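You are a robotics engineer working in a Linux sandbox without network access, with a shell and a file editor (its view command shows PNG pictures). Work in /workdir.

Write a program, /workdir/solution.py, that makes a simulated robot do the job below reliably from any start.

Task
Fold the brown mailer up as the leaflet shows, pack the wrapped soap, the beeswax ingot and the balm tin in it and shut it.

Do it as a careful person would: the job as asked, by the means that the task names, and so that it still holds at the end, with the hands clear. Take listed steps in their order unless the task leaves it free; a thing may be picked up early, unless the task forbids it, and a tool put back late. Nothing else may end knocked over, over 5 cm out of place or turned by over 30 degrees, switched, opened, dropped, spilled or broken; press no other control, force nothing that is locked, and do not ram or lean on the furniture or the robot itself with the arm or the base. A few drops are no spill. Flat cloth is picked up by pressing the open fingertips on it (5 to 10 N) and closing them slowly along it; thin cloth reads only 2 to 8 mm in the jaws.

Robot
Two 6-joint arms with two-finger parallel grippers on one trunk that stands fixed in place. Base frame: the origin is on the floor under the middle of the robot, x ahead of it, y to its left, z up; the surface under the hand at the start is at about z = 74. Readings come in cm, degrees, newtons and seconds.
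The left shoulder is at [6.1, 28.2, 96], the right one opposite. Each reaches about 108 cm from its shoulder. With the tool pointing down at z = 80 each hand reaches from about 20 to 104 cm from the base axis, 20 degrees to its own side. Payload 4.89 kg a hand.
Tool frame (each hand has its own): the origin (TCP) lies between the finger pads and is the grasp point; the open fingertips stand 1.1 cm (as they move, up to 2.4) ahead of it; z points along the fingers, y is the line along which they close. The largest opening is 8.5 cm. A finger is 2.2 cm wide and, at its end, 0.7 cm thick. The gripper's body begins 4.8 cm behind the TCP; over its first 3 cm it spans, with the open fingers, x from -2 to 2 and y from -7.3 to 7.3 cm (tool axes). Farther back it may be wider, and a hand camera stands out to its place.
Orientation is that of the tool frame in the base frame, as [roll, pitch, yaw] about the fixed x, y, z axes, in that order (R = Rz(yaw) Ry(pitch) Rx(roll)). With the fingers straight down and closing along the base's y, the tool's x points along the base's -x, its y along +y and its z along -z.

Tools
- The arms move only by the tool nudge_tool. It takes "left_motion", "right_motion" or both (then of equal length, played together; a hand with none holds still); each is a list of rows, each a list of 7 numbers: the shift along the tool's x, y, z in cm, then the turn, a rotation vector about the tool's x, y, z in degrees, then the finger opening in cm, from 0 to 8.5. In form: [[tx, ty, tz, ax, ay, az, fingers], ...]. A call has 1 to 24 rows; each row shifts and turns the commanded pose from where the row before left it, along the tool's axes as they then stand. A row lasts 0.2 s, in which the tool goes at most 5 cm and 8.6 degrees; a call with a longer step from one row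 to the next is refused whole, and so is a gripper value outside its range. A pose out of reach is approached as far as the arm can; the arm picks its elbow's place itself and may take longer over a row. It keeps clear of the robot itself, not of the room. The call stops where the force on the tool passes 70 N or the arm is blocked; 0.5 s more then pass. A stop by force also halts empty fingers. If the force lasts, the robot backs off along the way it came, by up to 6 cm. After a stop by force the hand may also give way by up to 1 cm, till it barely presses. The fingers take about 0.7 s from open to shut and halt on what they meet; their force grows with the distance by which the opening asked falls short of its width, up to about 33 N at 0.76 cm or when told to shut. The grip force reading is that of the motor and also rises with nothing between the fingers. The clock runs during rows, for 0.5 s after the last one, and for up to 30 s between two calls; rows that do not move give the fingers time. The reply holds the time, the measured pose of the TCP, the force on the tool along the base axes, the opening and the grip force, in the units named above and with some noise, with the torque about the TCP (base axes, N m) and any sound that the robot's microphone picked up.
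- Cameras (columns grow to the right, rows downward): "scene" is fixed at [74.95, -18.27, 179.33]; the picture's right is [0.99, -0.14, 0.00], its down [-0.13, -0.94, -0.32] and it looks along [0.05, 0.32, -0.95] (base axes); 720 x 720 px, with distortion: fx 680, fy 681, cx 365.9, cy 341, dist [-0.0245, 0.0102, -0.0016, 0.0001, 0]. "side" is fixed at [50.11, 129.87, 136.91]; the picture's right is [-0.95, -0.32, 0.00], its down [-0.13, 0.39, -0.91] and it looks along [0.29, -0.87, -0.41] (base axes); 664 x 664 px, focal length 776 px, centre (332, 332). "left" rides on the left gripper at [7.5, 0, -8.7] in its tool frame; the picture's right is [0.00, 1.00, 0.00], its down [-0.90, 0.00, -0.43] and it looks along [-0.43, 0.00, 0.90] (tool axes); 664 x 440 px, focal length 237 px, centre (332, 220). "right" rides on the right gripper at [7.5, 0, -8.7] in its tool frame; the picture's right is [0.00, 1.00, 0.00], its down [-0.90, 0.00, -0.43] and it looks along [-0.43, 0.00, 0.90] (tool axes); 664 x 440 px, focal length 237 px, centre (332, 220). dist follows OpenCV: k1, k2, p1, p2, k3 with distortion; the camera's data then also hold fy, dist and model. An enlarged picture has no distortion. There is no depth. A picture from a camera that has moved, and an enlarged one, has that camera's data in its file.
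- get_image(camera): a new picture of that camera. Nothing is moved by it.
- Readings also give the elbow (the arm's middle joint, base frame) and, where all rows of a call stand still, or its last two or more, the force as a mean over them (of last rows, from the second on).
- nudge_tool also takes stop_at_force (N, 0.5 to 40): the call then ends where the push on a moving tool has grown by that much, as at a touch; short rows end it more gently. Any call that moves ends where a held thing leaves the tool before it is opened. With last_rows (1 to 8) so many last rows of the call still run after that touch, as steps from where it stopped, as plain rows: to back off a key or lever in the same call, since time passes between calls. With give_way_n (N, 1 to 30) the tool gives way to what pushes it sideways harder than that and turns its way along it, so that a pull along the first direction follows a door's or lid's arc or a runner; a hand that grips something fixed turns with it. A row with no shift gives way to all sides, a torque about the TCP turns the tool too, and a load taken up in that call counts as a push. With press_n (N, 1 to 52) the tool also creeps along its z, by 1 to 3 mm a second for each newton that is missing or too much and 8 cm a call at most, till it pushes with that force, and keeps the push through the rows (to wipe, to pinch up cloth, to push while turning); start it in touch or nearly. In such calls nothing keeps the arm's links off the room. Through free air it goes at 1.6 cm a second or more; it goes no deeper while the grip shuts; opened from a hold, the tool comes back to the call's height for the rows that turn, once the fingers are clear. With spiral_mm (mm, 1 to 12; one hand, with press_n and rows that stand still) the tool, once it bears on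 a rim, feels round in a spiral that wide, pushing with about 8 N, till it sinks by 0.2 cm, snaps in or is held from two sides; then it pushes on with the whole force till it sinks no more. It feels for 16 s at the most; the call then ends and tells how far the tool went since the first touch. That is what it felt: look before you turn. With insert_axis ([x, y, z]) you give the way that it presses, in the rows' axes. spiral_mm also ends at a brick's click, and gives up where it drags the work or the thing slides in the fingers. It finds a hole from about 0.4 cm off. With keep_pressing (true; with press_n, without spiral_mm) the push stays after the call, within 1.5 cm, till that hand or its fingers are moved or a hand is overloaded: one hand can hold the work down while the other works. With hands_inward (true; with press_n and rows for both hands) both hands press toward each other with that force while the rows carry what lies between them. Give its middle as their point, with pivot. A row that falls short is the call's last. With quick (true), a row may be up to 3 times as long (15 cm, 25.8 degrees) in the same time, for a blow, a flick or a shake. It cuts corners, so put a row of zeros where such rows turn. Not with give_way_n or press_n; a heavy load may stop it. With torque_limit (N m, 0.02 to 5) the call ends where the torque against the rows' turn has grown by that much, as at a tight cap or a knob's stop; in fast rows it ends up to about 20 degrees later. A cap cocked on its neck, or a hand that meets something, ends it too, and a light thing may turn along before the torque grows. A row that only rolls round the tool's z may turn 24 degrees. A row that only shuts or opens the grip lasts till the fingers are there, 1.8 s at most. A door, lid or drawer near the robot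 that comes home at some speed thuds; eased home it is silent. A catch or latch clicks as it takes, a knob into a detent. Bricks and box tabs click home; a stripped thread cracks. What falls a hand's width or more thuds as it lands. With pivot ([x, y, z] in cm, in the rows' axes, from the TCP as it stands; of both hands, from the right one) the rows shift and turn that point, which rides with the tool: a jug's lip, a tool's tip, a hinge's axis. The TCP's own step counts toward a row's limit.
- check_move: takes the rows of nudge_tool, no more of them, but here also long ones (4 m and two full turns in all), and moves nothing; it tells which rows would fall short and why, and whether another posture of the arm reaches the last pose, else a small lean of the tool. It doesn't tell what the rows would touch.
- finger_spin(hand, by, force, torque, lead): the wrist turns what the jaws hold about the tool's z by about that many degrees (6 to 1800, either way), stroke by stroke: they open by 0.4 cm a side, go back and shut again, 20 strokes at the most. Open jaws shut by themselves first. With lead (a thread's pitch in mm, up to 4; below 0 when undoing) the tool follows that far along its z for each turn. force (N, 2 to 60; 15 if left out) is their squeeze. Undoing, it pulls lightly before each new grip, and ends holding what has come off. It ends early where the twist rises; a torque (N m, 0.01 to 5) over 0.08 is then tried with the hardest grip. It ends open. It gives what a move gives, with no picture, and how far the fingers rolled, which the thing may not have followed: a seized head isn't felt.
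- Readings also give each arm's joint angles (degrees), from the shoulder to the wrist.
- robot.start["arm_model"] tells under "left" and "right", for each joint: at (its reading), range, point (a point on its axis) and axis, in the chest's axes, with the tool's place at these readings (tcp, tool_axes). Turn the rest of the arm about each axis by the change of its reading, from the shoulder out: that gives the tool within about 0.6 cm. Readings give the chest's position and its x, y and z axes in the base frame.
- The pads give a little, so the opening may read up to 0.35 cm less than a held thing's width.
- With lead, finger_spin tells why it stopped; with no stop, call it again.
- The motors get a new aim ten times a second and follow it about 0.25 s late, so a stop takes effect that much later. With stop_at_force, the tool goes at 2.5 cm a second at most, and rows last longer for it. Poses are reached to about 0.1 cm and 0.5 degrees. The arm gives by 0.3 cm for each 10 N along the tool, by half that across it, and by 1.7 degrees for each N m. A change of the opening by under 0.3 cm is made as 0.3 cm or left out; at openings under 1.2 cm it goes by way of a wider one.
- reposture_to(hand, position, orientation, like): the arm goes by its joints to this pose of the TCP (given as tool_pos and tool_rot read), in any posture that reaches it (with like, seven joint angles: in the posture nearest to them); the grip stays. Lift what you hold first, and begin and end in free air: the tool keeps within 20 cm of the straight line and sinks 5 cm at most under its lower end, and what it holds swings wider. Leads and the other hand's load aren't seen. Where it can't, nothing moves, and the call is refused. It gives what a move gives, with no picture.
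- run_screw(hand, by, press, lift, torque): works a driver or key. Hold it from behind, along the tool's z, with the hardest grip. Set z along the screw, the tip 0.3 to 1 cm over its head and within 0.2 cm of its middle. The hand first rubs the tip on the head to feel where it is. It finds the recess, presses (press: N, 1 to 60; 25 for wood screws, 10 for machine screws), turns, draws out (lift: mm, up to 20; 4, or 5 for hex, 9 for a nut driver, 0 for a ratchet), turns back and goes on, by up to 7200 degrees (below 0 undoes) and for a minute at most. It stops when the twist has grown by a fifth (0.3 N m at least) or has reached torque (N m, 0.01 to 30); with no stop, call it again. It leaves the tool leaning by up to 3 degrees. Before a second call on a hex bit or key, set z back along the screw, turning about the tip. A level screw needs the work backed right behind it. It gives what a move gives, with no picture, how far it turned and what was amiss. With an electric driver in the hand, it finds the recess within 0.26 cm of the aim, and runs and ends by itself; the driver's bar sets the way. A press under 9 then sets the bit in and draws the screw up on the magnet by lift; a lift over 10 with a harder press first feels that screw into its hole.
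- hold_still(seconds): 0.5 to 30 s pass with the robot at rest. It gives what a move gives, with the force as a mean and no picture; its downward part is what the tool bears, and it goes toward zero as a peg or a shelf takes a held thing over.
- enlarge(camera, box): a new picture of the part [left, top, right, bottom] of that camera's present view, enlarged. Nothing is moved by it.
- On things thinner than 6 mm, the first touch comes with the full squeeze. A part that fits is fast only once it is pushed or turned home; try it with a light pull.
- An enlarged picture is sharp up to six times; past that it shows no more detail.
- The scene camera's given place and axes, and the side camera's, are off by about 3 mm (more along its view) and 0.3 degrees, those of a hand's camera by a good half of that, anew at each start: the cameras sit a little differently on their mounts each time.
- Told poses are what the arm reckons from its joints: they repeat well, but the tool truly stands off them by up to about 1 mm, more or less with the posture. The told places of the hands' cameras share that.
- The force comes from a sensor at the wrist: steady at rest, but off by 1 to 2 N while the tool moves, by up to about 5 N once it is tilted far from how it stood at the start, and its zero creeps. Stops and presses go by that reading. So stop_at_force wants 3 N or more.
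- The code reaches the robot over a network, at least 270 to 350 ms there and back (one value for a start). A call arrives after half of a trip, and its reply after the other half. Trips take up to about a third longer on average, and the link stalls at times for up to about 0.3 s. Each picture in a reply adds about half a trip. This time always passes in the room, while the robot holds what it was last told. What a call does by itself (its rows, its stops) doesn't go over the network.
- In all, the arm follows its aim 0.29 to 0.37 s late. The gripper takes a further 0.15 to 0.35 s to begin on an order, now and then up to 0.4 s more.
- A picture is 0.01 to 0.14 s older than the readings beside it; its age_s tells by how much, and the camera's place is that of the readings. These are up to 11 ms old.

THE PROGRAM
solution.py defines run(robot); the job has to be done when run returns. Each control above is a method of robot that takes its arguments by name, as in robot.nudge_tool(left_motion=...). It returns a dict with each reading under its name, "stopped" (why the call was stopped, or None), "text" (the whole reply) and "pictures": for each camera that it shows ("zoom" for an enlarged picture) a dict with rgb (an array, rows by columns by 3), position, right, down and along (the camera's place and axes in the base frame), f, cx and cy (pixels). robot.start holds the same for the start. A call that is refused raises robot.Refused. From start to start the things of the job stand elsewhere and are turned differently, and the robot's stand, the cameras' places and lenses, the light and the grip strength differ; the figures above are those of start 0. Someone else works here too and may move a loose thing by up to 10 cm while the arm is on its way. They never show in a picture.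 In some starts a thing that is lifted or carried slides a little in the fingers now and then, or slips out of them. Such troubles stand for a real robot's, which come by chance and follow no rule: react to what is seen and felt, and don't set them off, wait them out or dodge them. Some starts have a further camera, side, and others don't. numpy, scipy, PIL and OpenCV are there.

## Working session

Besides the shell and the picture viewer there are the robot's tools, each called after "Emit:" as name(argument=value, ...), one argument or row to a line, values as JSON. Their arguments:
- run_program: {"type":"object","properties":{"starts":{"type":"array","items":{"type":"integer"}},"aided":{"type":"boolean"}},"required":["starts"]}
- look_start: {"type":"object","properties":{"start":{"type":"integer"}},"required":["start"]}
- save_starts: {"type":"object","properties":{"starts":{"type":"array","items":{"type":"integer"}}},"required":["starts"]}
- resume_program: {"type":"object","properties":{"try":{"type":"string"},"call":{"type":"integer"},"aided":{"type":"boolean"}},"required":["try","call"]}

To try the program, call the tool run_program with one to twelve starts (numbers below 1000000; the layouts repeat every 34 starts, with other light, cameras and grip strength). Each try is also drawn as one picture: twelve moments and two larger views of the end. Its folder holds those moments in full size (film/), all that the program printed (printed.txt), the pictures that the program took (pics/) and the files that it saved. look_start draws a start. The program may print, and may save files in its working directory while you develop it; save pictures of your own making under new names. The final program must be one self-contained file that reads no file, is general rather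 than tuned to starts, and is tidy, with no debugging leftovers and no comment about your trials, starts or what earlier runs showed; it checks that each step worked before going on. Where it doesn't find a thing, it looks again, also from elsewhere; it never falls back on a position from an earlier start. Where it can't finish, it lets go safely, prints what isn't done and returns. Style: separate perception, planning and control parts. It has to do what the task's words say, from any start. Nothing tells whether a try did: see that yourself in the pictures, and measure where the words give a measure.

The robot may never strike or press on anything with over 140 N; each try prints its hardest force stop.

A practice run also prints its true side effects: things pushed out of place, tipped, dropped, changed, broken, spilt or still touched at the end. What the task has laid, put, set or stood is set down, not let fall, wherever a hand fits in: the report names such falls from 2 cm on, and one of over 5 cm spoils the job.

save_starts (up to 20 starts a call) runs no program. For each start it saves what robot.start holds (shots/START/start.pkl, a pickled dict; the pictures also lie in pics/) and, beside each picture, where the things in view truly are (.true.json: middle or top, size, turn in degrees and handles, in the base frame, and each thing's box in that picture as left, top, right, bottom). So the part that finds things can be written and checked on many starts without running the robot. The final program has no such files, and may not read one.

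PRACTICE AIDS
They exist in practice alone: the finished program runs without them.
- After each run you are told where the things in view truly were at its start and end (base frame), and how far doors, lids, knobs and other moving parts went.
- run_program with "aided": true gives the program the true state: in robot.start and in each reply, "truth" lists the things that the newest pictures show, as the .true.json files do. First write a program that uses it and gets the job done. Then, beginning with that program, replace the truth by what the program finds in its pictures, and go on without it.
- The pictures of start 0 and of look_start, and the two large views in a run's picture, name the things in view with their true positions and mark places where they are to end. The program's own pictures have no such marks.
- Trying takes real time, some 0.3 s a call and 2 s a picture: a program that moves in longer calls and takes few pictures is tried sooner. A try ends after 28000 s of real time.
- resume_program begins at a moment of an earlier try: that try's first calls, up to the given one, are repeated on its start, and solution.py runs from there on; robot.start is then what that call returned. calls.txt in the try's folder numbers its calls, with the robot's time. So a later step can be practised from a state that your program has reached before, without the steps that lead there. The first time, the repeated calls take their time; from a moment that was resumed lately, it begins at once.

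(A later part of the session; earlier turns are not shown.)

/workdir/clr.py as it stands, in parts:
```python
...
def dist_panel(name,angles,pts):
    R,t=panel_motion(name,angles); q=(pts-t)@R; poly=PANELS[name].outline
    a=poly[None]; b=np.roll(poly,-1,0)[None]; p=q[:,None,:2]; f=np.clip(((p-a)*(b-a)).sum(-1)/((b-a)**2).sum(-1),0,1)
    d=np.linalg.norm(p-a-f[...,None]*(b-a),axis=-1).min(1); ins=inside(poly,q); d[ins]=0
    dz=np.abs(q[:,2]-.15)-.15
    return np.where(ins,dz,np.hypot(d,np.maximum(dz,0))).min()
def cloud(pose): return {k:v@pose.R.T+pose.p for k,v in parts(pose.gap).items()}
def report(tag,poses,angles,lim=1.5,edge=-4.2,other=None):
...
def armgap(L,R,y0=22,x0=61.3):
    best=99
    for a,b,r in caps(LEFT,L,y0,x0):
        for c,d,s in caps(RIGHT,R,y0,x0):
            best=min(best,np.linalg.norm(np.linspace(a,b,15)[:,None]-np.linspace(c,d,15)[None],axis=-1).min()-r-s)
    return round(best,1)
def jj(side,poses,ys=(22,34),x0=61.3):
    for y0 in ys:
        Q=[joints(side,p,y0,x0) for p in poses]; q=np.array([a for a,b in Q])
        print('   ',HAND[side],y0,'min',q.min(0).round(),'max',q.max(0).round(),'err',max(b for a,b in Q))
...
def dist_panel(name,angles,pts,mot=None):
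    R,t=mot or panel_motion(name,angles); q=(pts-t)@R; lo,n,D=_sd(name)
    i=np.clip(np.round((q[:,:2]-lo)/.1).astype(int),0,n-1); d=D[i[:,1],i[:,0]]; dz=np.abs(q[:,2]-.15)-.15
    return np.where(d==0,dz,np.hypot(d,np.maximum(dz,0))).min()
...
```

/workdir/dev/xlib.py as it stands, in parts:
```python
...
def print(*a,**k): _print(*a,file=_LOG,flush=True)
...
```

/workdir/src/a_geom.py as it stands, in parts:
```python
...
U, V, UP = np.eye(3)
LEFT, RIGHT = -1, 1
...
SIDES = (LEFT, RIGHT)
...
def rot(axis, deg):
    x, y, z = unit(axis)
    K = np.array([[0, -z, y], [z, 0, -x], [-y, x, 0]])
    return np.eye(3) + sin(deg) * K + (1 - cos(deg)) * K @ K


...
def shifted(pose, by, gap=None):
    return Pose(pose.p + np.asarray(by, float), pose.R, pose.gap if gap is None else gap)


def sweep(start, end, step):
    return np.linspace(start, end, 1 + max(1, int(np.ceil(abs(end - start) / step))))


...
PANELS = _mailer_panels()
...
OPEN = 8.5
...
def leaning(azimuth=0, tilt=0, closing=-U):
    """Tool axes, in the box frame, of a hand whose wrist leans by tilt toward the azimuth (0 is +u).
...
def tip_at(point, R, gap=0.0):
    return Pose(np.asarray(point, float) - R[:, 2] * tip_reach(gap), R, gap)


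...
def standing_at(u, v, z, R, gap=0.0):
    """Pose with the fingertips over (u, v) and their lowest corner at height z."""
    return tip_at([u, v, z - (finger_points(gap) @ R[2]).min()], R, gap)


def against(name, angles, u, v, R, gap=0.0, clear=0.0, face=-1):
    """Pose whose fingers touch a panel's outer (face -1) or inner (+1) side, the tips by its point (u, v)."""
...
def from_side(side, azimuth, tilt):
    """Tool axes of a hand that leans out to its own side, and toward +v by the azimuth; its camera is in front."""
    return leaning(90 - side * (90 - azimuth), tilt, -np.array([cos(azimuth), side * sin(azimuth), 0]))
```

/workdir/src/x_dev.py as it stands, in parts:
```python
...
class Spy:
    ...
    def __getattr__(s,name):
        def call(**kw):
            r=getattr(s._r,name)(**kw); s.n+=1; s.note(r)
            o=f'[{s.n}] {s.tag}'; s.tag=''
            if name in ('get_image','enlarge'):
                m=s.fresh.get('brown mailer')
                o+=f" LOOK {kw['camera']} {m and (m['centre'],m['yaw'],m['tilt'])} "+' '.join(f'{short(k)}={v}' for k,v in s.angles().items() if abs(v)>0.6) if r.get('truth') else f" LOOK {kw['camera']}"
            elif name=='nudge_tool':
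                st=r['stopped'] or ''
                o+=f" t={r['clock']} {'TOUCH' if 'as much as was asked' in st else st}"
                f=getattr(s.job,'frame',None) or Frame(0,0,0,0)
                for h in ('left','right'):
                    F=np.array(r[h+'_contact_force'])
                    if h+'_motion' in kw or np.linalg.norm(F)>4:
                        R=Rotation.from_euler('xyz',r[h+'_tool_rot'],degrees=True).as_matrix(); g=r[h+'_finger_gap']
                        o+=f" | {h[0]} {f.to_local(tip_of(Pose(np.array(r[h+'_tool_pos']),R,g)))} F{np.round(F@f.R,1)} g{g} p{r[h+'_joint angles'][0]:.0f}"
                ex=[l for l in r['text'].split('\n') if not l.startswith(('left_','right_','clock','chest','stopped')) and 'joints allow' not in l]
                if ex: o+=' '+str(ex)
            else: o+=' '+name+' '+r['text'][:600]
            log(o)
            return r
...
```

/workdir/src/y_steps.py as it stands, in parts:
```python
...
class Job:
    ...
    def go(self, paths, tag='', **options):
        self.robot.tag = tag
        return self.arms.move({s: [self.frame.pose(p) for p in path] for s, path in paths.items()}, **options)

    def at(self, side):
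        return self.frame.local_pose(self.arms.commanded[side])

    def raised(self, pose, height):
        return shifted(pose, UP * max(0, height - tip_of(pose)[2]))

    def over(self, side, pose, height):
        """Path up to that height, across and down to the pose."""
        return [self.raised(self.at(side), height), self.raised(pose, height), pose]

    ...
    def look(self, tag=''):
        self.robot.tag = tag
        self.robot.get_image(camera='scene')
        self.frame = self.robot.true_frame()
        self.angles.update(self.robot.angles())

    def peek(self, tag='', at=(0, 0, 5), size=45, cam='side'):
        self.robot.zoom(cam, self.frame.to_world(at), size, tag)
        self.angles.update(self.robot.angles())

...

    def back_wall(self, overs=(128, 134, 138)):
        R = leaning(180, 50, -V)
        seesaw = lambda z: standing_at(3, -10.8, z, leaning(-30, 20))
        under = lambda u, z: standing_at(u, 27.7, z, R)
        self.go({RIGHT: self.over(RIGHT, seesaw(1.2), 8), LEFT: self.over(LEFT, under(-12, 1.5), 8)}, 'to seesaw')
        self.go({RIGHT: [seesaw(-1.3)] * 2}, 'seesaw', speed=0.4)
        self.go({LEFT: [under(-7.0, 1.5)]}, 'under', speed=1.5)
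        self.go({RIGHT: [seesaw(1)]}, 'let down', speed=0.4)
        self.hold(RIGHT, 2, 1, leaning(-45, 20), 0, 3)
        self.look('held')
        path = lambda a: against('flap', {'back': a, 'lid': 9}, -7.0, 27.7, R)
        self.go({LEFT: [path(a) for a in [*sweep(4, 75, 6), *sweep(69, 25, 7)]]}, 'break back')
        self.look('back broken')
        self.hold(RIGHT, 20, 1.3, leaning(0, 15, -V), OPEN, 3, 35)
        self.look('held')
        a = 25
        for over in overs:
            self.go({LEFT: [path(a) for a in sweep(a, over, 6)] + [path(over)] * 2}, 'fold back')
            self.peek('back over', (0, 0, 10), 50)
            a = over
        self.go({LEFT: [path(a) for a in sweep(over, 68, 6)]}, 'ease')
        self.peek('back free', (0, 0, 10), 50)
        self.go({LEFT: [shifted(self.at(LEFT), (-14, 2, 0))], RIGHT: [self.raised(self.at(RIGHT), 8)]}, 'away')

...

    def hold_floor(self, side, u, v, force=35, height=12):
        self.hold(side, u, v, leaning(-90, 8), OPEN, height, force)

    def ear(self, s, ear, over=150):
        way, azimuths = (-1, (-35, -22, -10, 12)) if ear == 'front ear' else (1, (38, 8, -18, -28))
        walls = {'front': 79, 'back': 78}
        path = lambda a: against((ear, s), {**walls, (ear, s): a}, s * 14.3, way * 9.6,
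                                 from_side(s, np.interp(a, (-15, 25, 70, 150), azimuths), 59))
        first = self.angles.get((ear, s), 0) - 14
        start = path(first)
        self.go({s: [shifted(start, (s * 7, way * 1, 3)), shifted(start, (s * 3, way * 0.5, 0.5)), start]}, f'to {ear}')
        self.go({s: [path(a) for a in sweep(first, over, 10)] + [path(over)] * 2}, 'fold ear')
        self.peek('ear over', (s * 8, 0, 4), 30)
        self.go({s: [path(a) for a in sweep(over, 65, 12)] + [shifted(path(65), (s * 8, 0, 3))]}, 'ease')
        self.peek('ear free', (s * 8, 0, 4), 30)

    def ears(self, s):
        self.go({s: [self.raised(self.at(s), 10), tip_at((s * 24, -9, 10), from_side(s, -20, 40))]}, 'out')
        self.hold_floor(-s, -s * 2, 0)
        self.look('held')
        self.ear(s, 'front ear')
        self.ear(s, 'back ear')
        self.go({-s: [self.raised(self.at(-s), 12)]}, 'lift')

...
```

```bash
cd /workdir; python3 - <<'EOF'
import re
p='src/x_dev.py'; s=open(p).read()
s=s.replace("""            elif name=='nudge_tool':
                st=r['stopped'] or ''""","""            elif name in ('nudge_tool','hold_still'):
                st=r['stopped'] or ''""")
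s=s.replace("if ex: o+=' '+str(ex)","if ex and name=='nudge_tool': o+=' '+str(ex)")
open(p,'w').write(s)
EOF
cat clr.py; cat kin.py | head -60; ./lg 018 +1 200 | sed -n 8,30p
```

```text
"""offline clearance of the gripper model to the panels"""
import sys; sys.path.insert(0,'/workdir')
exec(open('/workdir/src/a_geom.py').read())
np.set_printoptions(precision=1,suppress=True,linewidth=200)
def _box(x,y,z,d=0.6):
    g=np.stack(np.meshgrid(*[np.linspace(a,b,2+int(abs(b-a)/d)) for a,b in (x,y,z)]),-1)
    m=np.zeros(g.shape[:3],bool); m[[0,-1]]=1; m[:,[0,-1]]=1; m[:,:,[0,-1]]=1
    return g[m]
def _link(a,b,hx,r):
    out=[]
    for c in np.linspace(a,b,9):
        for t in range(0,360,60):
            for x in (-hx,0,hx): out.append((x,c[0]+r*cos(t),c[1]+r*sin(t)))
    return np.array(out)
def _cyl(r,z0,z1): return np.array([(r*cos(t),r*sin(t),z) for t in range(0,360,15) for z in np.arange(z0,z1,1.)])
def parts(g):
    """in tool axes from TCP"""
    t=tip_reach(g); h=g/2; P={}
    fj=np.array([h+0.75,t-4.45]); cj=np.array([h+2.55,t-5.1]); sj=np.array([1.32,-7.75]); a=(1-g/8.5)*0.8
    dj=np.array([3.06+3.15*np.cos(a)+.376*np.sin(a),-8.35+3.15*np.sin(a)-.376*np.cos(a)])
    mir=lambda p:np.vstack([p,p*[1,-1,1]])
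    P['pad']=mir(_box((-1.1,1.1),(h,h+.7),(t-3.75,t),.3))
    P['link']=mir(np.vstack([_link(fj,cj,1.35,.6),_link([h+.9,t-2.6],fj+[.6,0],.75,.5),_link(fj,sj,1.95,.6),_link(cj,dj,.8,.6),_link(dj,[3.06,-8.35],1.,.6)]))
    P['body']=np.vstack([_box((-3,3),(-4.2,4.2),(-10,-6.5),1),_cyl(3.9,-19,-9),_cyl(4.5,-29,-19)])
    P['cam']=_box((3.5,9.6),(-2.2,2.2),(-12,-7.8),1)
    P['conn']=_box((-6.5,-3.5),(-1.5,1.5),(-13,-9),1)
    return P
def dist_panel(name,angles,pts):
    R,t=panel_motion(name,angles); q=(pts-t)@R; poly=PANELS[name].outline
    a=poly[None]; b=np.roll(poly,-1,0)[None]; p=q[:,None,:2]; f=np.clip(((p-a)*(b-a)).sum(-1)/((b-a)**2).sum(-1),0,1)
    d=np.linalg.norm(p-a-f[...,None]*(b-a),axis=-1).min(1); ins=inside(poly,q); d[ins]=0
    dz=np.abs(q[:,2]-.15)-.15
    return np.where(ins,dz,np.hypot(d,np.maximum(dz,0))).min()
def cloud(pose): return {k:v@pose.R.T+pose.p for k,v in parts(pose.gap).items()}
def report(tag,poses,angles,lim=1.5,edge=-4.2,other=None):
    if isinstance(angles,dict): angles=[angles]*len(poses)
    worst={}
    for i,(p,a) in enumerate(zip(poses,angles)):
        C=cloud(p)
        for k,pts in C.items():
            for n in PANELS:
                d=dist_panel(n,a,pts)
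                if d<worst.get((k,n),(lim,))[0]: worst[k,n]=(d,i)
            d=np.maximum(pts[:,2],edge-pts[:,1]).min()
            if d<worst.get((k,'table'),(lim,))[0]: worst[k,'table']=(d,i)
        if other is not None:
            from scipy.spatial import cKDTree
            o=other[i] if isinstance(other,list) else other
            d=cKDTree(np.vstack(list(cloud(o).values()))).query(np.vstack(list(C.values())))[0].min()
            if d<worst.get(('hand','other'),(6,))[0]: worst['hand','other']=(d,i)
    print(tag,'; '.join(f'{k}-{n if isinstance(n,str) else "LR"[n[1]>0]+n[0]} {d:.1f}@{i}' for (k,n),(d,i) in sorted(worst.items(),key=lambda kv:kv[1][0])))
import kin
_st=kin.load(33); ARM={LEFT:kin.Arm(_st,'left'),RIGHT:kin.Arm(_st,'right')}
def joints(side,pose,y0=22,x0=61.3):
    w=Frame(x0,y0,74,-90).pose(pose); A=ARM[side]; q=A.at; s=Pose(*A.fk(q)[:2],0)
    for f in np.linspace(0,1,8): b=blend(s,w,f); q,e=A.ik(b.p,b.R,q)
    return q,round(e,1)
def caps(side,pose,y0=22,x0=61.3):
    q,e=joints(side,pose,y0,x0); x,R,P,A=ARM[side].fk(q); z=R[:,2]; n=unit(P[4]-P[3]); w3=P[5]
    c=x-z*24.2; t=unit(c-P[4])
    return [(x-z*12,c-z*3,4.6),(c,P[4]-t*3,4.6),(P[4],P[3]-n*3,4.6),(P[3],P[2],4.8),(P[2]-n*3,P[2]+n*15,6.5),(P[2]+n*13.1,P[1],6.5)]
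def armgap(L,R,y0=22,x0=61.3):
    best=99
    for a,b,r in caps(LEFT,L,y0,x0):
        for c,d,s in caps(RIGHT,R,y0,x0):
            best=min(best,np.linalg.norm(np.linspace(a,b,15)[:,None]-np.linspace(c,d,15)[None],axis=-1).min()-r-s)
    return round(best,1)
def jj(side,poses,ys=(22,34),x0=61.3):
    for y0 in ys:
        Q=[joints(side,p,y0,x0) for p in poses]; q=np.array([a for a,b in Q])
        print('   ',HAND[side],y0,'min',q.min(0).round(),'max',q.max(0).round(),'err',max(b for a,b in Q))
# ---- fast clearance through a per-panel signed distance map
from functools import lru_cache
_SD={}
def _sd(name):
    if name not in _SD:
        poly=PANELS[name].outline; lo=poly.min(0)-8; n=((poly.max(0)+8-lo)/.1).astype(int)
        m=np.zeros(n[::-1],np.uint8); cv2.fillPoly(m,[np.round((poly-lo)/.1*16).astype(np.int32)],1,shift=4)
        _SD[name]=(lo,n,ndimage.distance_transform_edt(m==0)*.1)
    return _SD[name]
def dist_panel(name,angles,pts,mot=None):
    R,t=mot or panel_motion(name,angles); q=(pts-t)@R; lo,n,D=_sd(name)
    i=np.clip(np.round((q[:,:2]-lo)/.1).astype(int),0,n-1); d=D[i[:,1],i[:,0]]; dz=np.abs(q[:,2]-.15)-.15
    return np.where(d==0,dz,np.hypot(d,np.maximum(dz,0))).min()
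_parts=parts
@lru_cache(200)
def _pc(g): return _parts(g)
def parts(g): return _pc(round(float(g),1))
def score(poses,angles,skip=(),edge=-4.2,names=None,other=None):
    """least clearance, pads on the panels in skip left out"""
    best=9
    for p,a in zip(poses,angles):
        C=cloud(p); rest=np.vstack([v for k,v in C.items() if k!='pad']); al=np.vstack([rest,C['pad']])
        for n in names or PANELS: best=min(best,dist_panel(n,a,rest if n in skip else al))
        best=min(best,np.maximum(al[:,2],edge-al[:,1]).min())
    return best
def rolled(az,tilt,roll):
    return leaning(az,tilt,rot(UP,roll)@-U)
import numpy as np, pickle
from scipy.spatial.transform import Rotation as Rot
np.set_printoptions(precision=1, suppress=True, linewidth=200)
def rotm(a,deg):
    a=np.asarray(a,float); t=np.radians(deg); K=np.array([[0,-a[2],a[1]],[a[2],0,-a[0]],[-a[1],a[0],0]])
    return np.eye(3)+np.sin(t)*K+(1-np.cos(t))*K@K
class Arm:
    def __init__(s,start,h):
        m=start['arm_model'][h]; k=[0,1,3,4,5,6]
        C=np.array(start['chest axes'],float).T; o=np.array(start['chest position'],float)
        s.at=np.array(m['at'])[k]; s.ax=[C@np.array(m['axis'][i])/np.linalg.norm(m['axis'][i]) for i in k]; s.pt=[o+C@m['point'][i] for i in k]
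        s.tcp=o+C@m['tcp']; s.R=C@np.array(m['tool_axes']).T; s.rng=np.array(m['range'])[k]
        u,_,vt=np.linalg.svd(s.R); s.R=u@vt
    def fk(s,q):
        R=np.eye(3); t=np.zeros(3); P=[];A=[]
        for a,p,d in zip(s.ax,s.pt,q-s.at):
            P.append(R@p+t); A.append(R@a)
            Q=rotm(a,d); t=t+R@(p-Q@p); R=R@Q
        return R@s.tcp+t,R@s.R,np.array(P),np.array(A)
    def ik(s,p,Rt,q,it=60):
        q=np.array(q,float)
        for _ in range(it):
            x,R,P,A=s.fk(q); e=np.r_[p-x,20*Rot.from_matrix(Rt@R.T).as_rotvec()]
            if np.linalg.norm(e)<0.01: break
            J=np.vstack([np.cross(A,x-P).T,20*A.T]); d=J.T@np.linalg.solve(J@J.T+0.5*np.eye(6),e)
            d=np.degrees(d); q+=d*min(1,12/np.abs(d).max())
        return q,np.linalg.norm(e)
def load(n): return pickle.load(open(f'/workdir/shots/{n}/start.pkl','rb'))
[7] to seesaw t=20.6 | l [-11.97 27.68 2.36] F[ 0. 0.7 -0.1] g0.0 p-18 | r [ 3. -10.88 1.61] F[0.2 0.6 0.9] g0.0 p42
[8] seesaw t=23.1 | r [ 2.98 -10.82 -0.88] F[ 1. -0.3 1.6] g0.0 p42
[9] under t=24.8 | l [-7.07 27.7 2.36] F[-0.3 0.6 -0.6] g0.0 p-15
[10] let down t=27.0 | r [ 2.96 -10.83 1.42] F[ 0.5 0.9 -0.5] g0.0 p42
[11] to hold t=28.9 | r [2.01 1.03 1.9 ] F[0.1 0.3 0.7] g0.0 p38
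[12] hold t=30.8 | r [1.98 1.09 0.46] F[ 4.7 -0.1 15.8] g0.0 p38
[13] held LOOK scene ([60.8, 21.9, 74.1], -91.0, 0) back=8.1 front=-1.6 lid=5.8
[14] break back t=36.4 | l [-6.94 26.15 8.8 ] F[-0.7 0.6 -1.2] g0.0 p-14 | r [1.78 1.3 0.46] F[ 4.2 -0.7 17. ] g0.0 p38
[15] back broken LOOK scene ([60.9, 21.9, 74.1], -92.0, 0) back=30.2 flap=1.5 front=-1.6 lid=1.0
[16] to hold t=40.4 | r [20.01 1.22 1.82] F[ 0.1 0.2 -0.1] g8.51 p22
[17] hold t=42.5 | r [20. 1.29 0.44] F[ 2.6 -6.2 30.1] g8.6 p22
[18] held LOOK scene ([60.9, 21.9, 74.2], -92.0, 0) flap=1.5 lid=0.9 back=30.0
[19] fold back t=49.0 | l [-7.04 -7.57 16.25] F[0.2 0.6 0.3] g0.0 p-25 | r [19.94 1.47 0.43] F[ 2.4 -4.6 29.5] g8.6 p22
[20] back over LOOK side ([60.9, 21.9, 74.2], -92.0, 0) Rinner=0.8 Rtop=-0.7 Rbear=-1.3 flap=1.5 lid=6.6
[21] fold back t=51.2 | l [-7.03 -9.17 14.71] F[-0.5 1. 0.1] g0.0 p-26 | r [19.94 1.47 0.43] F[ 2.6 -4.6 29.5] g8.6 p22
[22] back over LOOK side ([60.9, 21.9, 74.2], -92.0, 0) Rinner=0.8 Rtop=-0.7 Rbear=-1.3 flap=1.5 lid=7.0 front=-1.5
[23] fold back t=53.4 | l [ -6.99 -10.12 13.57] F[0.2 1.1 0.6] g0.0 p-26 | r [19.94 1.47 0.43] F[ 2.1 -4.4 29.3] g8.6 p22
[24] back over LOOK side ([60.9, 21.9, 74.2], -92.0, 0) Rinner=0.8 Rtop=-0.7 Rbear=-2.3 flap=1.5 lid=10.7 front=-1.5
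[25] ease t=57.4 | l [-6.97 13.57 20.23] F[-0. 0.8 -1.1] g0.0 p-16 | r [19.93 1.49 0.42] F[ 2.1 -4.3 29.9] g8.6 p22
[26] back free LOOK side ([60.9, 21.9, 74.2], -92.0, 0) Rinner=0.8 Rtop=-0.7 flap=1.5 Rbear=-1.2 lid=1.2 Lbear=-1.2 back=74.4
[27] away t=59.6 | l [-20.96 15.59 20.3 ] F[ 0.2 0.4 -1.1] g0.0 p-26 | r [19.91 1.38 8.01] F[-0.1 0.6 -0.9] g8.51 p22
[28] back done LOOK scene ([60.9, 21.9, 74.1], -92.0, 0) Rinner=0.7 Rtop=-0.7 Rbear=-1.2 back=74.4 lid=1.2 Lbear=-1.2 flap=1.5
[29] under front t=65.7 | l [-22.04 -1.98 13.97] F[-0.3 0.3 -0.4] g0.0 p-29 | r [ 2.76 -10.87 -4.33] F[0.9 0.5 0.8] g0.0 p43
```

```bash
cd /workdir; cat > /tmp/t.py <<'EOF'
exec(open('/workdir/clr.py').read())
def path(a,az,tilt,v1,a0=95,a1=132):
    k=np.clip((a-a0)/(a1-a0),0,1); kk=np.clip((a-60)/(110-60),0,1)
    A=180+(az-180)*kk; T=50+(tilt-50)*kk
    R=leaning(A,T,rot(UP,A-180)@-V)
    v=27.7+(v1-27.7)*k
    return against('flap' if v>25.64 else 'lid',{'back':a,'lid':np.interp(v,(16,27),(2,7))},-7,v,R)
hold=standing_at(20,1.3,.3,leaning(0,15,-V),OPEN)
for az,tilt in ((180,50),(160,45),(150,40),(140,35),(130,30),(150,30),(120,40)):
    As=sweep(25,143,4); P=[path(a,az,tilt,17) for a in As]
    report(f'{az} {tilt}',P,[{'back':a,'lid':4} for a in As],lim=3,other=hold); jj(LEFT,P[::4]+P[-1:])
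EOF
python3 /tmp/t.py
```

```text
180 50 pad-flap -0.1@15; link-Lwing -0.1@24; pad-lid -0.1@21; link-flap -0.1@2; link-lid -0.1@21; pad-Lwing 0.1@21; body-Lwing 1.0@27; pad-back 2.9@30
    left 22 min [-22.  20.  58.  96.  42.  58.] max [-15.  57. 115. 118.  45.  68.] err 0.0
    left 34 min [-33.  23.  50.  83.  45.  44.] max [-23.  60. 108. 105.  50.  57.] err 0.0
160 45 pad-flap -0.1@18; link-flap -0.1@18; pad-lid -0.1@22; link-lid 0.3@21; link-Lwing 0.3@21; pad-Lwing 0.4@21; pad-back 2.7@30; body-Lwing 2.9@25
    left 22 min [-17.  25.  58.  86.  42.  43.] max [-15.  57. 103. 103.  56.  68.] err 0.0
    left 34 min [-28.  28.  50.  77.  45.  33.] max [-23.  60.  98.  94.  62.  57.] err 0.0
150 40 pad-flap -0.1@17; pad-lid -0.1@20; link-flap -0.1@19; link-lid 0.6@21; pad-Lwing 0.6@20; link-Lwing 0.7@21; pad-back 2.7@30
    left 22 min [-16.  26.  58.  83.  42.  38.] max [-14.  57.  99. 101.  63.  68.] err 0.0
    left 34 min [-25.  29.  50.  75.  45.  28.] max [-23.  60.  95.  94.  68.  57.] err 0.0
140 35 pad-flap -0.1@11; pad-lid -0.1@20; link-flap -0.1@15; pad-Lwing 0.7@20; link-lid 0.8@20; link-Lwing 1.1@21; pad-back 2.6@30
    left 22 min [-16.  27.  58.  81.  42.  33.] max [-11.  57.  97. 100.  69.  68.] err 0.0
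    left 34 min [-25.  29.  50.  74.  45.  24.] max [-21.  60.  94.  96.  74.  57.] err 0.0
130 30 pad-flap -0.1@16; pad-lid -0.1@20; link-flap -0.1@14; pad-Lwing 0.7@20; link-lid 0.9@20; link-Lwing 1.5@22; pad-back 2.5@30
    left 22 min [-16.  27.  58.  80.  42.  28.] max [ -8.  57.  96. 102.  75.  68.] err 0.0
    left 34 min [-25.  28.  50.  73.  45.  18.] max [-18.  60.  95.  99.  80.  57.] err 0.0
150 30 pad-flap -0.1@14; link-flap -0.1@17; pad-lid -0.1@22; link-lid 0.7@22; pad-Lwing 0.7@20; link-Lwing 1.0@21; pad-back 2.7@30
    left 22 min [-16.  23.  58.  88.  42.  44.] max [-11.  57. 103. 111.  68.  68.] err 0.0
    left 34 min [-25.  24.  50.  80.  45.  33.] max [-22.  60. 101. 105.  72.  57.] err 0.0
120 40 pad-lid -0.1@23; pad-flap -0.1@11; link-flap -0.1@2; pad-Lwing 0.7@20; link-lid 0.8@20; link-Lwing 1.3@20; pad-back 2.5@30
    left 22 min [-16.  34.  58.  70.  42.  18.] max [-7. 57. 85. 98. 76. 68.] err 0.0
    left 34 min [-25.  35.  50.  64.  45.  10.] max [-17.  60.  84.  85.  82.  57.] err 0.0
```

```bash
cd /workdir; cat > /tmp/t.py <<'EOF'
exec(open('/workdir/clr.py').read())
def path(a):
    A=np.interp(a,(90,120),(180,130)); T=np.interp(a,(90,120),(50,25))
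    R=leaning(A,T,rot(UP,A-180)@-V)
    v=np.interp(a,(120,134),(27.7,18)); u=np.interp(a,(120,134),(-7,-1))
    return against('flap' if v>25.64 else 'lid',{'back':a,'lid':np.interp(v,(16,27),(2,7))},u,v,R)
hold=standing_at(20,1.3,.3,leaning(0,15,-V),OPEN)
As=sweep(25,143,2); P=[path(a) for a in As]
report('b',P,[{'back':a,'lid':np.interp(a,(120,134),(7,2.5))} for a in As],lim=3,other=hold); jj(LEFT,P[::4]+P[-1:]); print(armgap(P[-1],hold))
# front
for nm,R in (('old',leaning(-40,55)),('fs-50',from_side(RIGHT,-50,60)),('fs-40',from_side(RIGHT,-40,60)),('fs-45,55',from_side(RIGHT,-45,55))):
  for u in (2.8,):
    def path(a): return against('front',{'front':a},u,np.interp(a,(0,30),(-12.3,-11.6)),R)
    As=sweep(-10,143,4); P=[path(a) for a in As]
    hold=standing_at(-7.5,1,.3,leaning(180,45))
    report(nm,P,[{'back':80,'front':max(a,0)} for a in As],lim=3,other=hold,edge=-3.7); jj(RIGHT,P[::4]+P[-1:],x0=60.7)
    print('  start', [round(min(dist_panel(n,{},np.vstack([v for k,v in cloud(shifted(P[0],(0,-d,0))).items() if k!='pad'])) for n in PANELS),2) for d in (0,1,2)])
EOF
python3 /tmp/t.py;  ./lg 018 +1 200 | sed -n 31,45p
```

```text
b link-flap -0.1@17; pad-lid -0.1@49; pad-flap -0.1@49; link-lid 1.6@51; link-Lwing 2.0@0; pad-Lwing 2.2@49
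    left 22 min [-19.  18.  58.  88.  42.  30.] max [ -2.  57.  99. 108.  77.  68.] err 0.0
    left 34 min [-30.  18.  50.  81.  45.  19.] max [-13.  60. 101. 106.  81.  57.] err 0.0
20.0
old link-front -0.1@6; pad-front -0.1@38; body-Rfront ear 0.2@0; link-Rfront ear 0.4@4; body-front 1.1@0; pad-floor 2.4@39; pad-table 2.7@39
    right 22 min [ 36.  51. 100. 209.  79.  26.] max [ 43.  63. 109. 223.  84.  30.] err 0.0
    right 34 min [ 45.  58.  81. 198.  86.  31.] max [ 51.  68.  90. 209.  91.  35.] err 0.0
  start [np.float64(-0.14), np.float64(0.55), np.float64(1.27)]
fs-50 link-front -0.1@1; pad-front -0.1@3; body-front 2.8@0; link-Rfront ear 2.8@0; body-Rfront ear 3.0@0
    right 22 min [ 40.  54. 100. 217.  90.  90.] max [ 47.  65. 107. 229.  96.  94.] err 0.0
    right 34 min [ 48.  61.  80. 204.  97.  94.] max [ 55.  70.  87. 213. 103.  98.] err 0.0
  start [np.float64(-0.11), np.float64(0.72), np.float64(1.6)]
fs-40 link-front -0.1@6; pad-front -0.1@5; body-front 1.7@0; conn-Rfront ear 1.7@0; body-Rfront ear 1.7@0; link-Rfront ear 1.8@0
    right 22 min [ 36.  54. 101. 217.  78.  83.] max [ 43.  65. 109. 230.  84.  86.] err 0.0
    right 34 min [ 45.  60.  82. 205.  85.  87.] max [ 51.  69.  90. 216.  91.  91.] err 0.0
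  start [np.float64(-0.13), np.float64(0.22), np.float64(1.18)]
fs-45,55 link-front -0.1@2; pad-front -0.1@6; body-front 1.9@0; body-Rfront ear 2.1@0; link-Rfront ear 2.3@0; conn-Rfront ear 2.3@0
    right 22 min [ 38.  51. 100. 210.  84.  86.] max [ 45.  62. 108. 223.  90.  90.] err 0.0
    right 34 min [ 46.  58.  81. 197.  91.  91.] max [ 53.  67.  89. 208.  96.  95.] err 0.0
  start [np.float64(-0.14), np.float64(0.3), np.float64(1.27)]
[30] to hold t=68.0 | l [-7.44 1. 1.93] F[-0.6 0.1 0. ] g0.0 p-20
[31] hold t=69.9 | l [-7.45 1.01 0.6 ] F[ 3.1 -6.9 32.5] g0.0 p-20
[32] break front t=72.8 | l [-7.46 1.03 0.61] F[ 3.4 -6.6 32.9] g0.0 p-20 | r [ 2.81 -11.13 2.98] F[ 0.4 -1.2 -3.3] g0.0 p43
[33] front broken LOOK scene ([61.6, 22.0, 74.1], -91.0, 0) front=40.0 Lbear=-1.2 back=73.0 lid=1.0
[34] fold front 143 t=77.6 | l [-7.35 0.6 0.58] F[ 3.6 -4. 32.4] g0.0 p-20 | r [ 2.77 -2.82 3.99] F[ 1.6 -3.2 3.2] g0.0 p36
[35] front over LOOK side ([61.8, 22.0, 74.1], -90.0, 0) front=135.5 Lfear=-2.1 Lbear=-1.2 Rfear=-2.1 back=73.0 Rbear=-1.2
[36] ease t=81.4 | l [-7.36 0.62 0.58] F[ 3.3 -3.7 32.3] g0.0 p-20 | r [ 2.87 -9.47 4.72] F[1. 0.9 1.2] g0.0 p40
[37] front free LOOK side ([61.8, 22.0, 74.1], -90.0, 0) front=72.6 Lbear=-1.2 Lfear=-1.3 Rfear=-1.3 back=73.0 lid=1.0
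[38] t=84.0 | l [-20.01 -1.99 12.01] F[ 0.5 0.8 -0.7] g0.0 p-28 | r [ 16.79 -12.47 16.6 ] F[0.3 0.8 0.4] g0.0 p29
[39] front done LOOK scene ([61.8, 22.0, 74.1], -90.0, 0) Lfear=-1.3 Lbear=-1.2 Rfear=-1.3 Rtop=-0.7 front=72.6
[40] out t=86.2 | l [-24.05 -8.99 10.02] F[0.3 0.8 0.3] g0.0 p-43
[41] to hold t=89.3 | r [ 2.04 -0.07 1.66] F[-0.3 -0.2 0.8] g8.51 p40
[42] hold t=91.5 | r [ 2. -0.04 0.29] F[ 5.2 -6.4 26. ] g8.57 p40
[43] held LOOK scene ([61.8, 22.0, 74.1], -90.0, 0) front=72.6 back=72.9 Rfear=-1.3 Rbear=-1.2 lid=1.0 Lfear=-1.3 Rtop=-0.7 Lbear=-1.2
[44] to front ear t=95.1 | l [-13.89 -9.34 2.82] F[1.7 1.2 0.7] g0.0 p-43 | r [ 1.97 -0.03 0.28] F[ 5.5 -6.3 26.7] g8.57 p40
```

```bash
cd /workdir; python3 - <<'EOF'
p='src/y_steps.py'; s=open(p).read()
a=s.index("    def back_wall("); b=s.index("    def hold_floor(")
new='''    def wait(self, seconds):
        self.robot.hold_still(seconds=seconds)

    def back_wall(self, over=143):
        R = leaning(180, 50, -V)
        seesaw = lambda z: standing_at(3, -10.8, z, leaning(-30, 20))
        under = lambda u, z: standing_at(u, 27.7, z, R)
        self.go({RIGHT: self.over(RIGHT, seesaw(1.2), 8), LEFT: self.over(LEFT, under(-12, 1.5), 8)}, 'to seesaw')
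        self.go({RIGHT: [seesaw(-1.3)] * 2}, 'seesaw', speed=0.4)
        self.go({LEFT: [under(-7.0, 1.5)]}, 'under', speed=1.5)
        self.go({RIGHT: [seesaw(1)]}, 'let down', speed=0.4)
        self.hold(RIGHT, 2, 1, leaning(-45, 20), 0, 3)
        self.look('held')
        path = raising_back
        self.go({LEFT: [path(a) for a in [*sweep(4, 75, 6), *sweep(69, 25, 7)]]}, 'break back')
        self.hold(RIGHT, 20, 1.3, leaning(0, 15, -V), OPEN, 3, 35)
        self.look('held')
        self.go({LEFT: [path(a) for a in sweep(25, over, 4)]}, 'fold back')
        self.wait(7)
        self.peek('back over', (0, 0, 10), 50)
        self.go({LEFT: [path(a) for a in sweep(over, 76, 4)]}, 'ease')
        self.peek('back free', (0, 0, 10), 50)
        self.go({LEFT: [shifted(self.at(LEFT), (-14, 2, 0))], RIGHT: [self.raised(self.at(RIGHT), 8)]}, 'away')

    def front_wall(self, over=147):
        R = from_side(RIGHT, -50, 60)
        path = lambda a: against('front', {'front': a}, 2.8, np.interp(a, (0, 30), (-12.4, -11.6)), R)
        start = path(-18)
        self.go({LEFT: [tip_at((-22, -2, 14), leaning(180, 30))],
                 RIGHT: [tip_at((18, -14, 10), leaning(-20, 35)), shifted(start, (0, -3.5, 7)), shifted(start, (0, -3.5, 0))]}, 'before front')
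        self.hold(LEFT, -7.5, 1, leaning(180, 45), 0, 0, 28)
        self.go({RIGHT: [path(a) for a in sweep(-18, 45, 7)]}, 'break front')
        self.look('front broken')
        self.go({RIGHT: [path(a) for a in sweep(45, over, 7)]}, f'fold front {over}')
        self.wait(7)
        self.peek('front over')
        self.go({RIGHT: [path(a) for a in sweep(over, 75, 7)]}, 'ease')
        self.peek('front free')
        self.go({RIGHT: [shifted(self.at(RIGHT), (2, -3, 3)), shifted(self.at(RIGHT), (14, -3, 12))],
                 LEFT: [self.raised(self.at(LEFT), 3), tip_at((-20, -2, 12), leaning(180, 30))]})

'''
s=s[:a]+new+s[b:]
s=s.replace("walls = {'front': 79, 'back': 78}","walls = {'front': 83, 'back': 83}")
s=s.replace("""self.go({s: [path(a) for a in sweep(first, over, 10)] + [path(over)] * 2}, 'fold ear')""","""self.go({s: [path(a) for a in sweep(first, over, 10)]}, 'fold ear')
        self.wait(6)""")
s=s.replace("sweep(over, 65, 12)] + [shifted(path(65)","sweep(over, 70, 12)] + [shifted(path(70)")
s+='''

def raising_back(a):
    azimuth, tilt = np.interp(a, (90, 120), (180, 130)), np.interp(a, (90, 120), (50, 25))
    u, v = np.interp(a, (120, 134), (-7, -1)), np.interp(a, (120, 134), (27.7, 18))
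    return against('flap' if v > 25.64 else 'lid', {'back': a, 'lid': np.interp(v, (16, 27), (2, 8))}, u, v,
                   leaning(azimuth, tilt, rot(UP, azimuth) @ V))
'''
open(p,'w').write(s)
EOF
cat > /tmp/t.py <<'EOF'
exec(open('/workdir/clr.py').read())
for s in SIDES:
  for ear in ('front ear','back ear'):
    way, azimuths = (-1, (-35, -22, -10, 12)) if ear == 'front ear' else (1, (38, 8, -18, -28))
    for w in (79,84):
      walls={'front':w,'back':w}
      if ear=='back ear': walls['front ear',s]=84
      path = lambda a: against((ear, s), {**walls, (ear, s): a}, s * 14.3, way * 9.6, from_side(s, np.interp(a, (-15, 25, 70, 150), azimuths), 59))
      As=sweep(-14,150,6)
      if s==LEFT: report(f'{ear} {w}',[path(a) for a in As],[{**walls,(ear,s):max(a-4,0)} for a in As],lim=2.5,other=standing_at(-2*-s*-1,0,.3,leaning(-90,8),OPEN))
EOF
python3 /tmp/t.py; ./mk e9
```

```text
front ear 79 pad-Lfront ear -0.1@19; link-Lfront ear 0.6@4; hand-other 1.5@28; pad-front 1.8@28; link-front 2.2@28; pad-Louter 2.3@4
front ear 84 pad-Lfront ear -0.1@25; link-Lfront ear 0.7@3; hand-other 1.4@28; pad-front 1.9@28; link-front 2.0@28; pad-Louter 2.4@4
back ear 79 pad-Lback ear -0.1@16; link-Lback ear 0.4@4; link-Lfront ear 1.2@26; cam-Lfront ear 1.5@28; cam-front 1.5@28; pad-back 1.8@28; link-table 2.1@0; pad-Lfront ear 2.2@23; body-Lfront ear 2.2@28; pad-table 2.2@0; pad-Louter 2.3@4; link-Linner 2.5@7; hand-other 2.6@26
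back ear 84 pad-Lback ear -0.1@17; link-Lfront ear 0.5@25; link-Lback ear 0.6@5; pad-Lfront ear 1.5@23; cam-front 1.7@28; pad-back 1.7@28; cam-Lfront ear 1.8@28; body-Lfront ear 2.2@28; link-table 2.3@0; pad-Louter 2.4@4; link-Linner 2.4@7; hand-other 2.4@26; pad-table 2.5@0
```

Emit:
run_program(
  starts=[33,5],
  aided=true,
)

```text
start 33: the program ran to its end; ended at 198 s after 74 calls; force stops 0; side effects: none; picture: runs/024_start33/film.png
truly, at the start (base frame, cm): brown mailer middle [73.3, 28.8, 74.1], turned -97.0 degrees; wrapped soap middle [89.6, -13.8, 75.8], turned -15.0 degrees; brown mailer inside top [73.7, 28.8, 74.3], turned -97.0 degrees; beeswax ingot middle [87.5, -21.7, 75.7], turned -15.0 degrees; balm tin middle [85.5, -29.7, 75.7], turned -15.0 degrees; brown mailer front wall middle [63.6, 30.0, 74.1], turned to 0.0 degrees (shut 90.0, open 0.0); brown mailer right front ear middle [62.2, 17.2, 74.1], turned to -0.0 degrees (shut 90.0, open 0.0); brown mailer right outer wall middle [71.7, 15.2, 74.1], turned to 0.0 degrees (shut 90.0, open 0.0); brown mailer right wall top middle [71.3, 11.5, 74.1], turned to 0.0 degrees (shut 90.0, open 0.0); brown mailer back wall middle [83.0, 27.7, 74.1], turned to -0.0 degrees (shut 90.0, open 0.0); brown mailer right inner wall middle [70.8, 7.8, 74.1], turned to 0.0 degrees (shut 90.0, open 0.0); brown mailer left front ear middle [65.2, 42.8, 74.1], turned to -0.0 degrees (shut 90.0, open 0.0); brown mailer right back ear middle [81.4, 14.9, 74.1], turned to 0.0 degrees (shut 90.0, open 0.0); brown mailer left outer wall middle [74.9, 42.5, 74.1], turned to 0.0 degrees (shut 90.0, open 0.0); brown mailer left wall top middle [75.3, 46.2, 74.1], turned to 0.0 degrees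 (shut 90.0, open 0.0); brown mailer left back ear middle [84.4, 40.5, 74.1], turned to 0.0 degrees (shut 90.0, open 0.0)
truly, at the end (base frame, cm): brown mailer middle [61.2, 21.9, 74.1], turned -91.0 degrees; wrapped soap middle [89.6, -13.8, 75.8], turned -15.0 degrees; brown mailer inside top [61.6, 21.9, 74.3], turned -91.0 degrees; beeswax ingot middle [87.5, -21.7, 75.7], turned -15.0 degrees; balm tin middle [85.5, -29.7, 75.7], turned -15.0 degrees; brown mailer right inner wall middle [61.0, 0.8, 74.2], turned to 0.4 degrees (shut 90.0, open 0.0); brown mailer right wall top middle [61.0, 4.4, 74.2], turned to -0.5 degrees (shut 90.0, open 0.0); brown mailer right outer wall middle [61.1, 8.2, 74.2], turned to 0.1 degrees (shut 90.0, open 0.0); brown mailer right back ear middle [65.8, 11.5, 78.1], turned to 82.3 degrees (shut 90.0, open 0.0); brown mailer right lid wing middle [71.3, 10.1, 86.7], turned to 0.0 degrees (shut 90.0, open 0.0); brown mailer right front ear middle [56.7, 11.7, 78.0], turned to 84.1 degrees (shut 90.0, open 0.0); brown mailer left inner wall middle [61.5, 43.1, 74.2], turned to -0.0 degrees (shut 90.0, open 0.0); brown mailer left wall top middle [61.4, 39.4, 74.2], turned to 0.0 degrees (shut 90.0, open 0.0); brown mailer left front ear middle [56.9, 32.2, 78.0], turned to 84.6 degrees (shut 90.0, open 0.0); brown mailer left outer wall middle [61.4, 35.7, 74.2], turned to 0.1 degrees (shut 90.0, open 0.0); brown mailer left lid wing middle [71.5, 33.6, 86.7], turned to 0.0 degrees (shut 90.0, open 0.0)
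truly, parts that move: brown mailer front wall turns from 90 (shut) to 0 (open) degrees: 0 at the start, -1.9 to 138.2 on the way, 76 at the end; brown mailer right front ear turns from 90 (shut) to 0 (open) degrees: -0 at the start, -6.8 to 143.4 on the way, 84.1 at the end; brown mailer right outer wall turns from 90 (shut) to 0 (open) degrees: 0 at the start, 0 to 0.1 on the way, 0.1 at the end; brown mailer right wall top turns from 90 (shut) to 0 (open) degrees: 0 at the start, -0.7 to 0 on the way, -0.5 at the end; brown mailer back wall turns from 90 (shut) to 0 (open) degrees: -0 at the start, -0.8 to 138.8 on the way, 72.9 at the end; brown mailer right inner wall turns from 90 (shut) to 0 (open) degrees: 0 at the start, 0 to 0.8 on the way, 0.4 at the end; brown mailer left front ear turns from 90 (shut) to 0 (open) degrees: -0 at the start, -6.8 to 143.4 on the way, 84.6 at the end; brown mailer right back ear turns from 90 (shut) to 0 (open) degrees: 0 at the start, -6.4 to 140.4 on the way, 82.3 at the end

start 5: the program ran to its end; ended at 199 s after 74 calls; force stops 0; side effects: none; picture: runs/024_start5/film.png
truly, at the start (base frame, cm): brown mailer middle [75.2, 28.6, 74.1], turned -84.0 degrees; wrapped soap middle [81.5, -13.9, 75.8], turned -75.0 degrees; brown mailer inside top [75.6, 28.6, 74.3], turned -84.0 degrees; beeswax ingot middle [73.6, -16.0, 75.7], turned -75.0 degrees; balm tin middle [65.7, -18.1, 75.7], turned -75.0 degrees; brown mailer left outer wall middle [73.9, 42.3, 74.1], turned to 0.0 degrees (shut 90.0, open 0.0); brown mailer left front ear middle [64.3, 40.5, 74.1], turned to -0.0 degrees (shut 90.0, open 0.0); brown mailer front wall middle [65.5, 27.6, 74.1], turned to 0.0 degrees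 (shut 90.0, open 0.0); brown mailer left wall top middle [73.5, 46.0, 74.1], turned to 0.0 degrees (shut 90.0, open 0.0); brown mailer left inner wall middle [73.1, 49.7, 74.1], turned to 0.0 degrees (shut 90.0, open 0.0); brown mailer left back ear middle [83.6, 42.3, 74.1], turned to 0.0 degrees (shut 90.0, open 0.0); brown mailer back wall middle [85.0, 29.5, 74.1], turned to -0.0 degrees (shut 90.0, open 0.0); order board middle [73.6, -16.0, 74.4], turned -75.0 degrees; brown mailer right front ear middle [66.8, 14.8, 74.1], turned to -0.0 degrees (shut 90.0, open 0.0); brown mailer right outer wall middle [76.5, 14.9, 74.1], turned to 0.0 degrees (shut 90.0, open 0.0); brown mailer left lid wing middle [93.5, 42.2, 74.1], turned to 0.0 degrees (shut 90.0, open 0.0)
truly, at the end (base frame, cm): brown mailer middle [61.3, 21.9, 74.1], turned -90.0 degrees; wrapped soap middle [81.5, -13.9, 75.8], turned -75.0 degrees; brown mailer inside top [61.7, 21.9, 74.3], turned -90.0 degrees; beeswax ingot middle [73.6, -16.0, 75.7], turned -75.0 degrees; balm tin middle [65.7, -18.1, 75.7], turned -75.0 degrees; brown mailer right inner wall middle [61.2, 0.8, 74.2], turned to 0.5 degrees (shut 90.0, open 0.0); brown mailer right wall top middle [61.3, 4.5, 74.2], turned to -0.6 degrees (shut 90.0, open 0.0); brown mailer right outer wall middle [61.3, 8.2, 74.2], turned to 0.1 degrees (shut 90.0, open 0.0); brown mailer right back ear middle [65.8, 11.5, 78.0], turned to 81.7 degrees (shut 90.0, open 0.0); brown mailer right lid wing middle [70.9, 10.2, 86.9], turned to 0.0 degrees (shut 90.0, open 0.0); brown mailer right front ear middle [56.8, 11.7, 78.1], turned to 84.6 degrees (shut 90.0, open 0.0); brown mailer left inner wall middle [61.4, 43.1, 74.2], turned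 to -0.0 degrees (shut 90.0, open 0.0); brown mailer left wall top middle [61.3, 39.4, 74.2], turned to -0.0 degrees (shut 90.0, open 0.0); brown mailer left front ear middle [56.8, 32.2, 78.1], turned to 84.5 degrees (shut 90.0, open 0.0); order board middle [73.6, -16.0, 74.4], turned -75.0 degrees; brown mailer left outer wall middle [61.3, 35.7, 74.2], turned to 0.1 degrees (shut 90.0, open 0.0)
truly, parts that move: brown mailer left outer wall turns from 90 (shut) to 0 (open) degrees: 0 at the start, 0 to 2 on the way, 0.1 at the end; brown mailer left front ear turns from 90 (shut) to 0 (open) degrees: -0 at the start, -6.5 to 143.3 on the way, 84.5 at the end; brown mailer front wall turns from 90 (shut) to 0 (open) degrees: 0 at the start, -1.8 to 138.1 on the way, 74.7 at the end; brown mailer left wall top turns from 90 (shut) to 0 (open) degrees: 0 at the start, 0 to 0 on the way, -0 at the end; brown mailer left inner wall turns from 90 (shut) to 0 (open) degrees: 0 at the start, 0 to 0 on the way, -0 at the end; brown mailer left back ear turns from 90 (shut) to 0 (open) degrees: 0 at the start, -1.1 to 140.6 on the way, 82.8 at the end; brown mailer back wall turns from 90 (shut) to 0 (open) degrees: -0 at the start, -0.8 to 138.8 on the way, 75.1 at the end; brown mailer right front ear turns from 90 (shut) to 0 (open) degrees: -0 at the start, -6.5 to 145.8 on the way, 84.6 at the end
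```

```bash
cd /workdir; ./lg 024_start33 +1 175 | sed -n '14,80p' | grep -E "LOOK|fold|hold t" | sed 's/LOOK [a-z]* //'
```

```text
[13] held ([60.8, 21.9, 74.1], -91.0, 0) back=8.2 front=-1.6 lid=5.9
[15] to hold t=40.0 | r [20.03 1.27 1.82] F[-0.3 0.3 0.5] g8.51 p22
[16] hold t=42.1 | r [20. 1.36 0.38] F[ 0.4 -1.9 28.9] g8.57 p22
[17] held ([60.9, 21.9, 74.2], -92.0, 0) flap=1.5 lid=0.8 back=29.4
[18] fold back t=48.4 | l [-6.99 -3.87 18.88] F[-1.5 1.4 -0.6] g0.0 p-9 | r [19.97 1.58 0.37] F[ 2.3 -0.8 28.6] g8.57 p22
[21] back over ([60.8, 21.9, 74.2], -92.0, 0) Rinner=0.8 lid=9.7 Rtop=-0.7 Rbear=-6.4 back=138.8 flap=1.3 front=-1.5
[23] back free ([60.8, 21.9, 74.2], -92.0, 0) Rinner=0.8 Rtop=-0.7 flap=1.3 Rbear=-1.2 lid=1.5 Lbear=-1.2 back=81.6
[25] back done ([60.8, 21.9, 74.1], -92.0, 0) Rbear=-1.2 back=79.0 lid=1.3 Lbear=-1.2 flap=1.2
[27] to hold t=73.6 | l [-7.45 1.04 1.89] F[-0.1 0.4 -0.7] g0.0 p-20
[28] hold t=75.6 | l [-7.51 1.06 0.58] F[ 2.8 -4.8 32.4] g0.0 p-20
[30] front broken ([60.9, 21.9, 74.4], -91.0, 1) Louter=1.8 front=44.2 Lbear=-1.2 back=78.1 lid=1.1
[31] fold front 147 t=83.1 | l [-7.55 1.13 0.58] F[ 3.5 -2.1 33.7] g0.0 p-20 | r [ 2.76 -2.77 4.09] F[ 1.3 -6.5 5.2] g0.0 p40
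[33] front over ([61.1, 21.9, 74.1], -91.0, 0) front=138.2 Lfear=-6.8 Lbear=-1.2 Rfear=-6.8 back=78.0 Rbear=-1.2
[35] front free ([61.1, 21.9, 74.1], -91.0, 0) front=81.5 Lbear=-1.2 Lfear=-1.1 Rfear=-1.1 back=78.0 lid=1.1
[37] front done ([61.1, 21.9, 74.1], -91.0, 0) Lfear=-1.1 Lbear=-1.2 Rfear=-1.1 lid=1.1
[39] to hold t=105.2 | r [ 2. -0.05 1.64] F[-0.5 -0.1 0.3] g8.51 p41
[40] hold t=107.3 | r [ 1.96 -0.02 0.31] F[ 5.4 -5.9 27.1] g8.57 p41
[41] held ([61.1, 21.9, 74.1], -91.0, 0) front=81.5 back=77.9 Rfear=-1.1 Rbear=-1.2 lid=1.1 Lfear=-1.1 Lbear=-1.2
[43] fold ear t=115.7 | l [-6.95 -3.68 3.73] F[-1.7 0.8 -0.7] g0.0 p-23 | r [1.89 0.01 0.3 ] F[ 3.4 -4.7 27. ] g8.57 p41
[45] ear over ([61.1, 21.9, 74.1], -91.0, 0) Lfear=143.4 front=77.0 back=77.9 Lbear=-1.1 Rfear=-1.1 Rbear=-1.1 lid=1.0
[47] ear free ([61.1, 21.9, 74.1], -91.0, 0) front=76.3 back=77.9 Lfear=84.7 Rfear=-1.1 Rbear=-1.1 Lbear=-1.1 lid=1.0
[49] fold ear t=134.5 | l [-6.67 3.86 3.75] F[-0.1 0.5 0.8] g0.0 p-24 | r [1.9 0.04 0.3 ] F[ 1.9 -4.4 26.7] g8.6 p41
[51] ear over ([61.2, 21.9, 74.1], -91.0, 0) Lbear=140.5 Lfear=84.7 front=76.3 back=73.3 Rfear=-1.0 Rbear=-1.1 lid=1.0
[53] ear free ([61.2, 21.9, 74.1], -91.0, 0) front=76.3 back=72.6 Lbear=82.7 Lfear=84.7 Rfear=-1.0 Rbear=-1.1
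[56] to hold t=153.7 | l [-1.99 -0.04 1.72] F[0.7 1.5 0.6] g8.51 p5
[57] hold t=155.8 | l [-1.95 -0.03 0.38] F[-2.2 -8.1 36.4] g8.57 p5
[58] held ([61.2, 21.9, 74.1], -91.0, 0) front=76.3 back=72.6 Lfear=84.7 Lbear=82.7 lid=1.0 Rfear=-1.0 Rbear=-1.1
[60] fold ear t=164.0 | l [-1.88 -0.09 0.38] F[-1.4 -6.6 35.8] g8.57 p5 | r [ 6.89 -3.74 3.8 ] F[1.5 2.3 0.5] g0.0 p20
[62] ear over ([61.2, 21.9, 74.1], -91.0, 0) Rfear=143.0 front=76.3 back=72.6 Lfear=84.7 Lbear=82.7 Rbear=-1.1 lid=0.9
[64] ear free ([61.2, 21.9, 74.1], -91.0, 0) front=76.0 back=72.6 Lfear=84.6 Lbear=82.7 Rfear=84.1 Rbear=-1.1 lid=0.9
[66] fold ear t=182.0 | l [-1.88 -0.01 0.35] F[-1.2 -5.5 35.4] g8.57 p5 | r [6.79 3.83 3.74] F[1.8 0.4 1. ] g0.0 p25
[68] ear over ([61.3, 21.9, 74.1], -91.0, 0) Rbear=140.0 front=76.0 Rfear=84.1 back=73.3 Lfear=84.6 Lbear=82.6 lid=0.9
[70] ear free ([61.3, 21.9, 74.1], -91.0, 0) front=76.0 back=72.9 Lfear=84.6 Lbear=82.6 Rbear=82.3 Rfear=84.1
[73] end ([61.2, 21.9, 74.1], -91.0, 0) Rbear=82.3 Rfear=84.1 Lfear=84.6
[74] end ([61.2, 21.9, 74.1], -91.0, 0) Rbear=82.3 Rfear=84.1 Lfear=84.6
```

```bash
cd /workdir; ./mk e12
```

```text
(no output)
```

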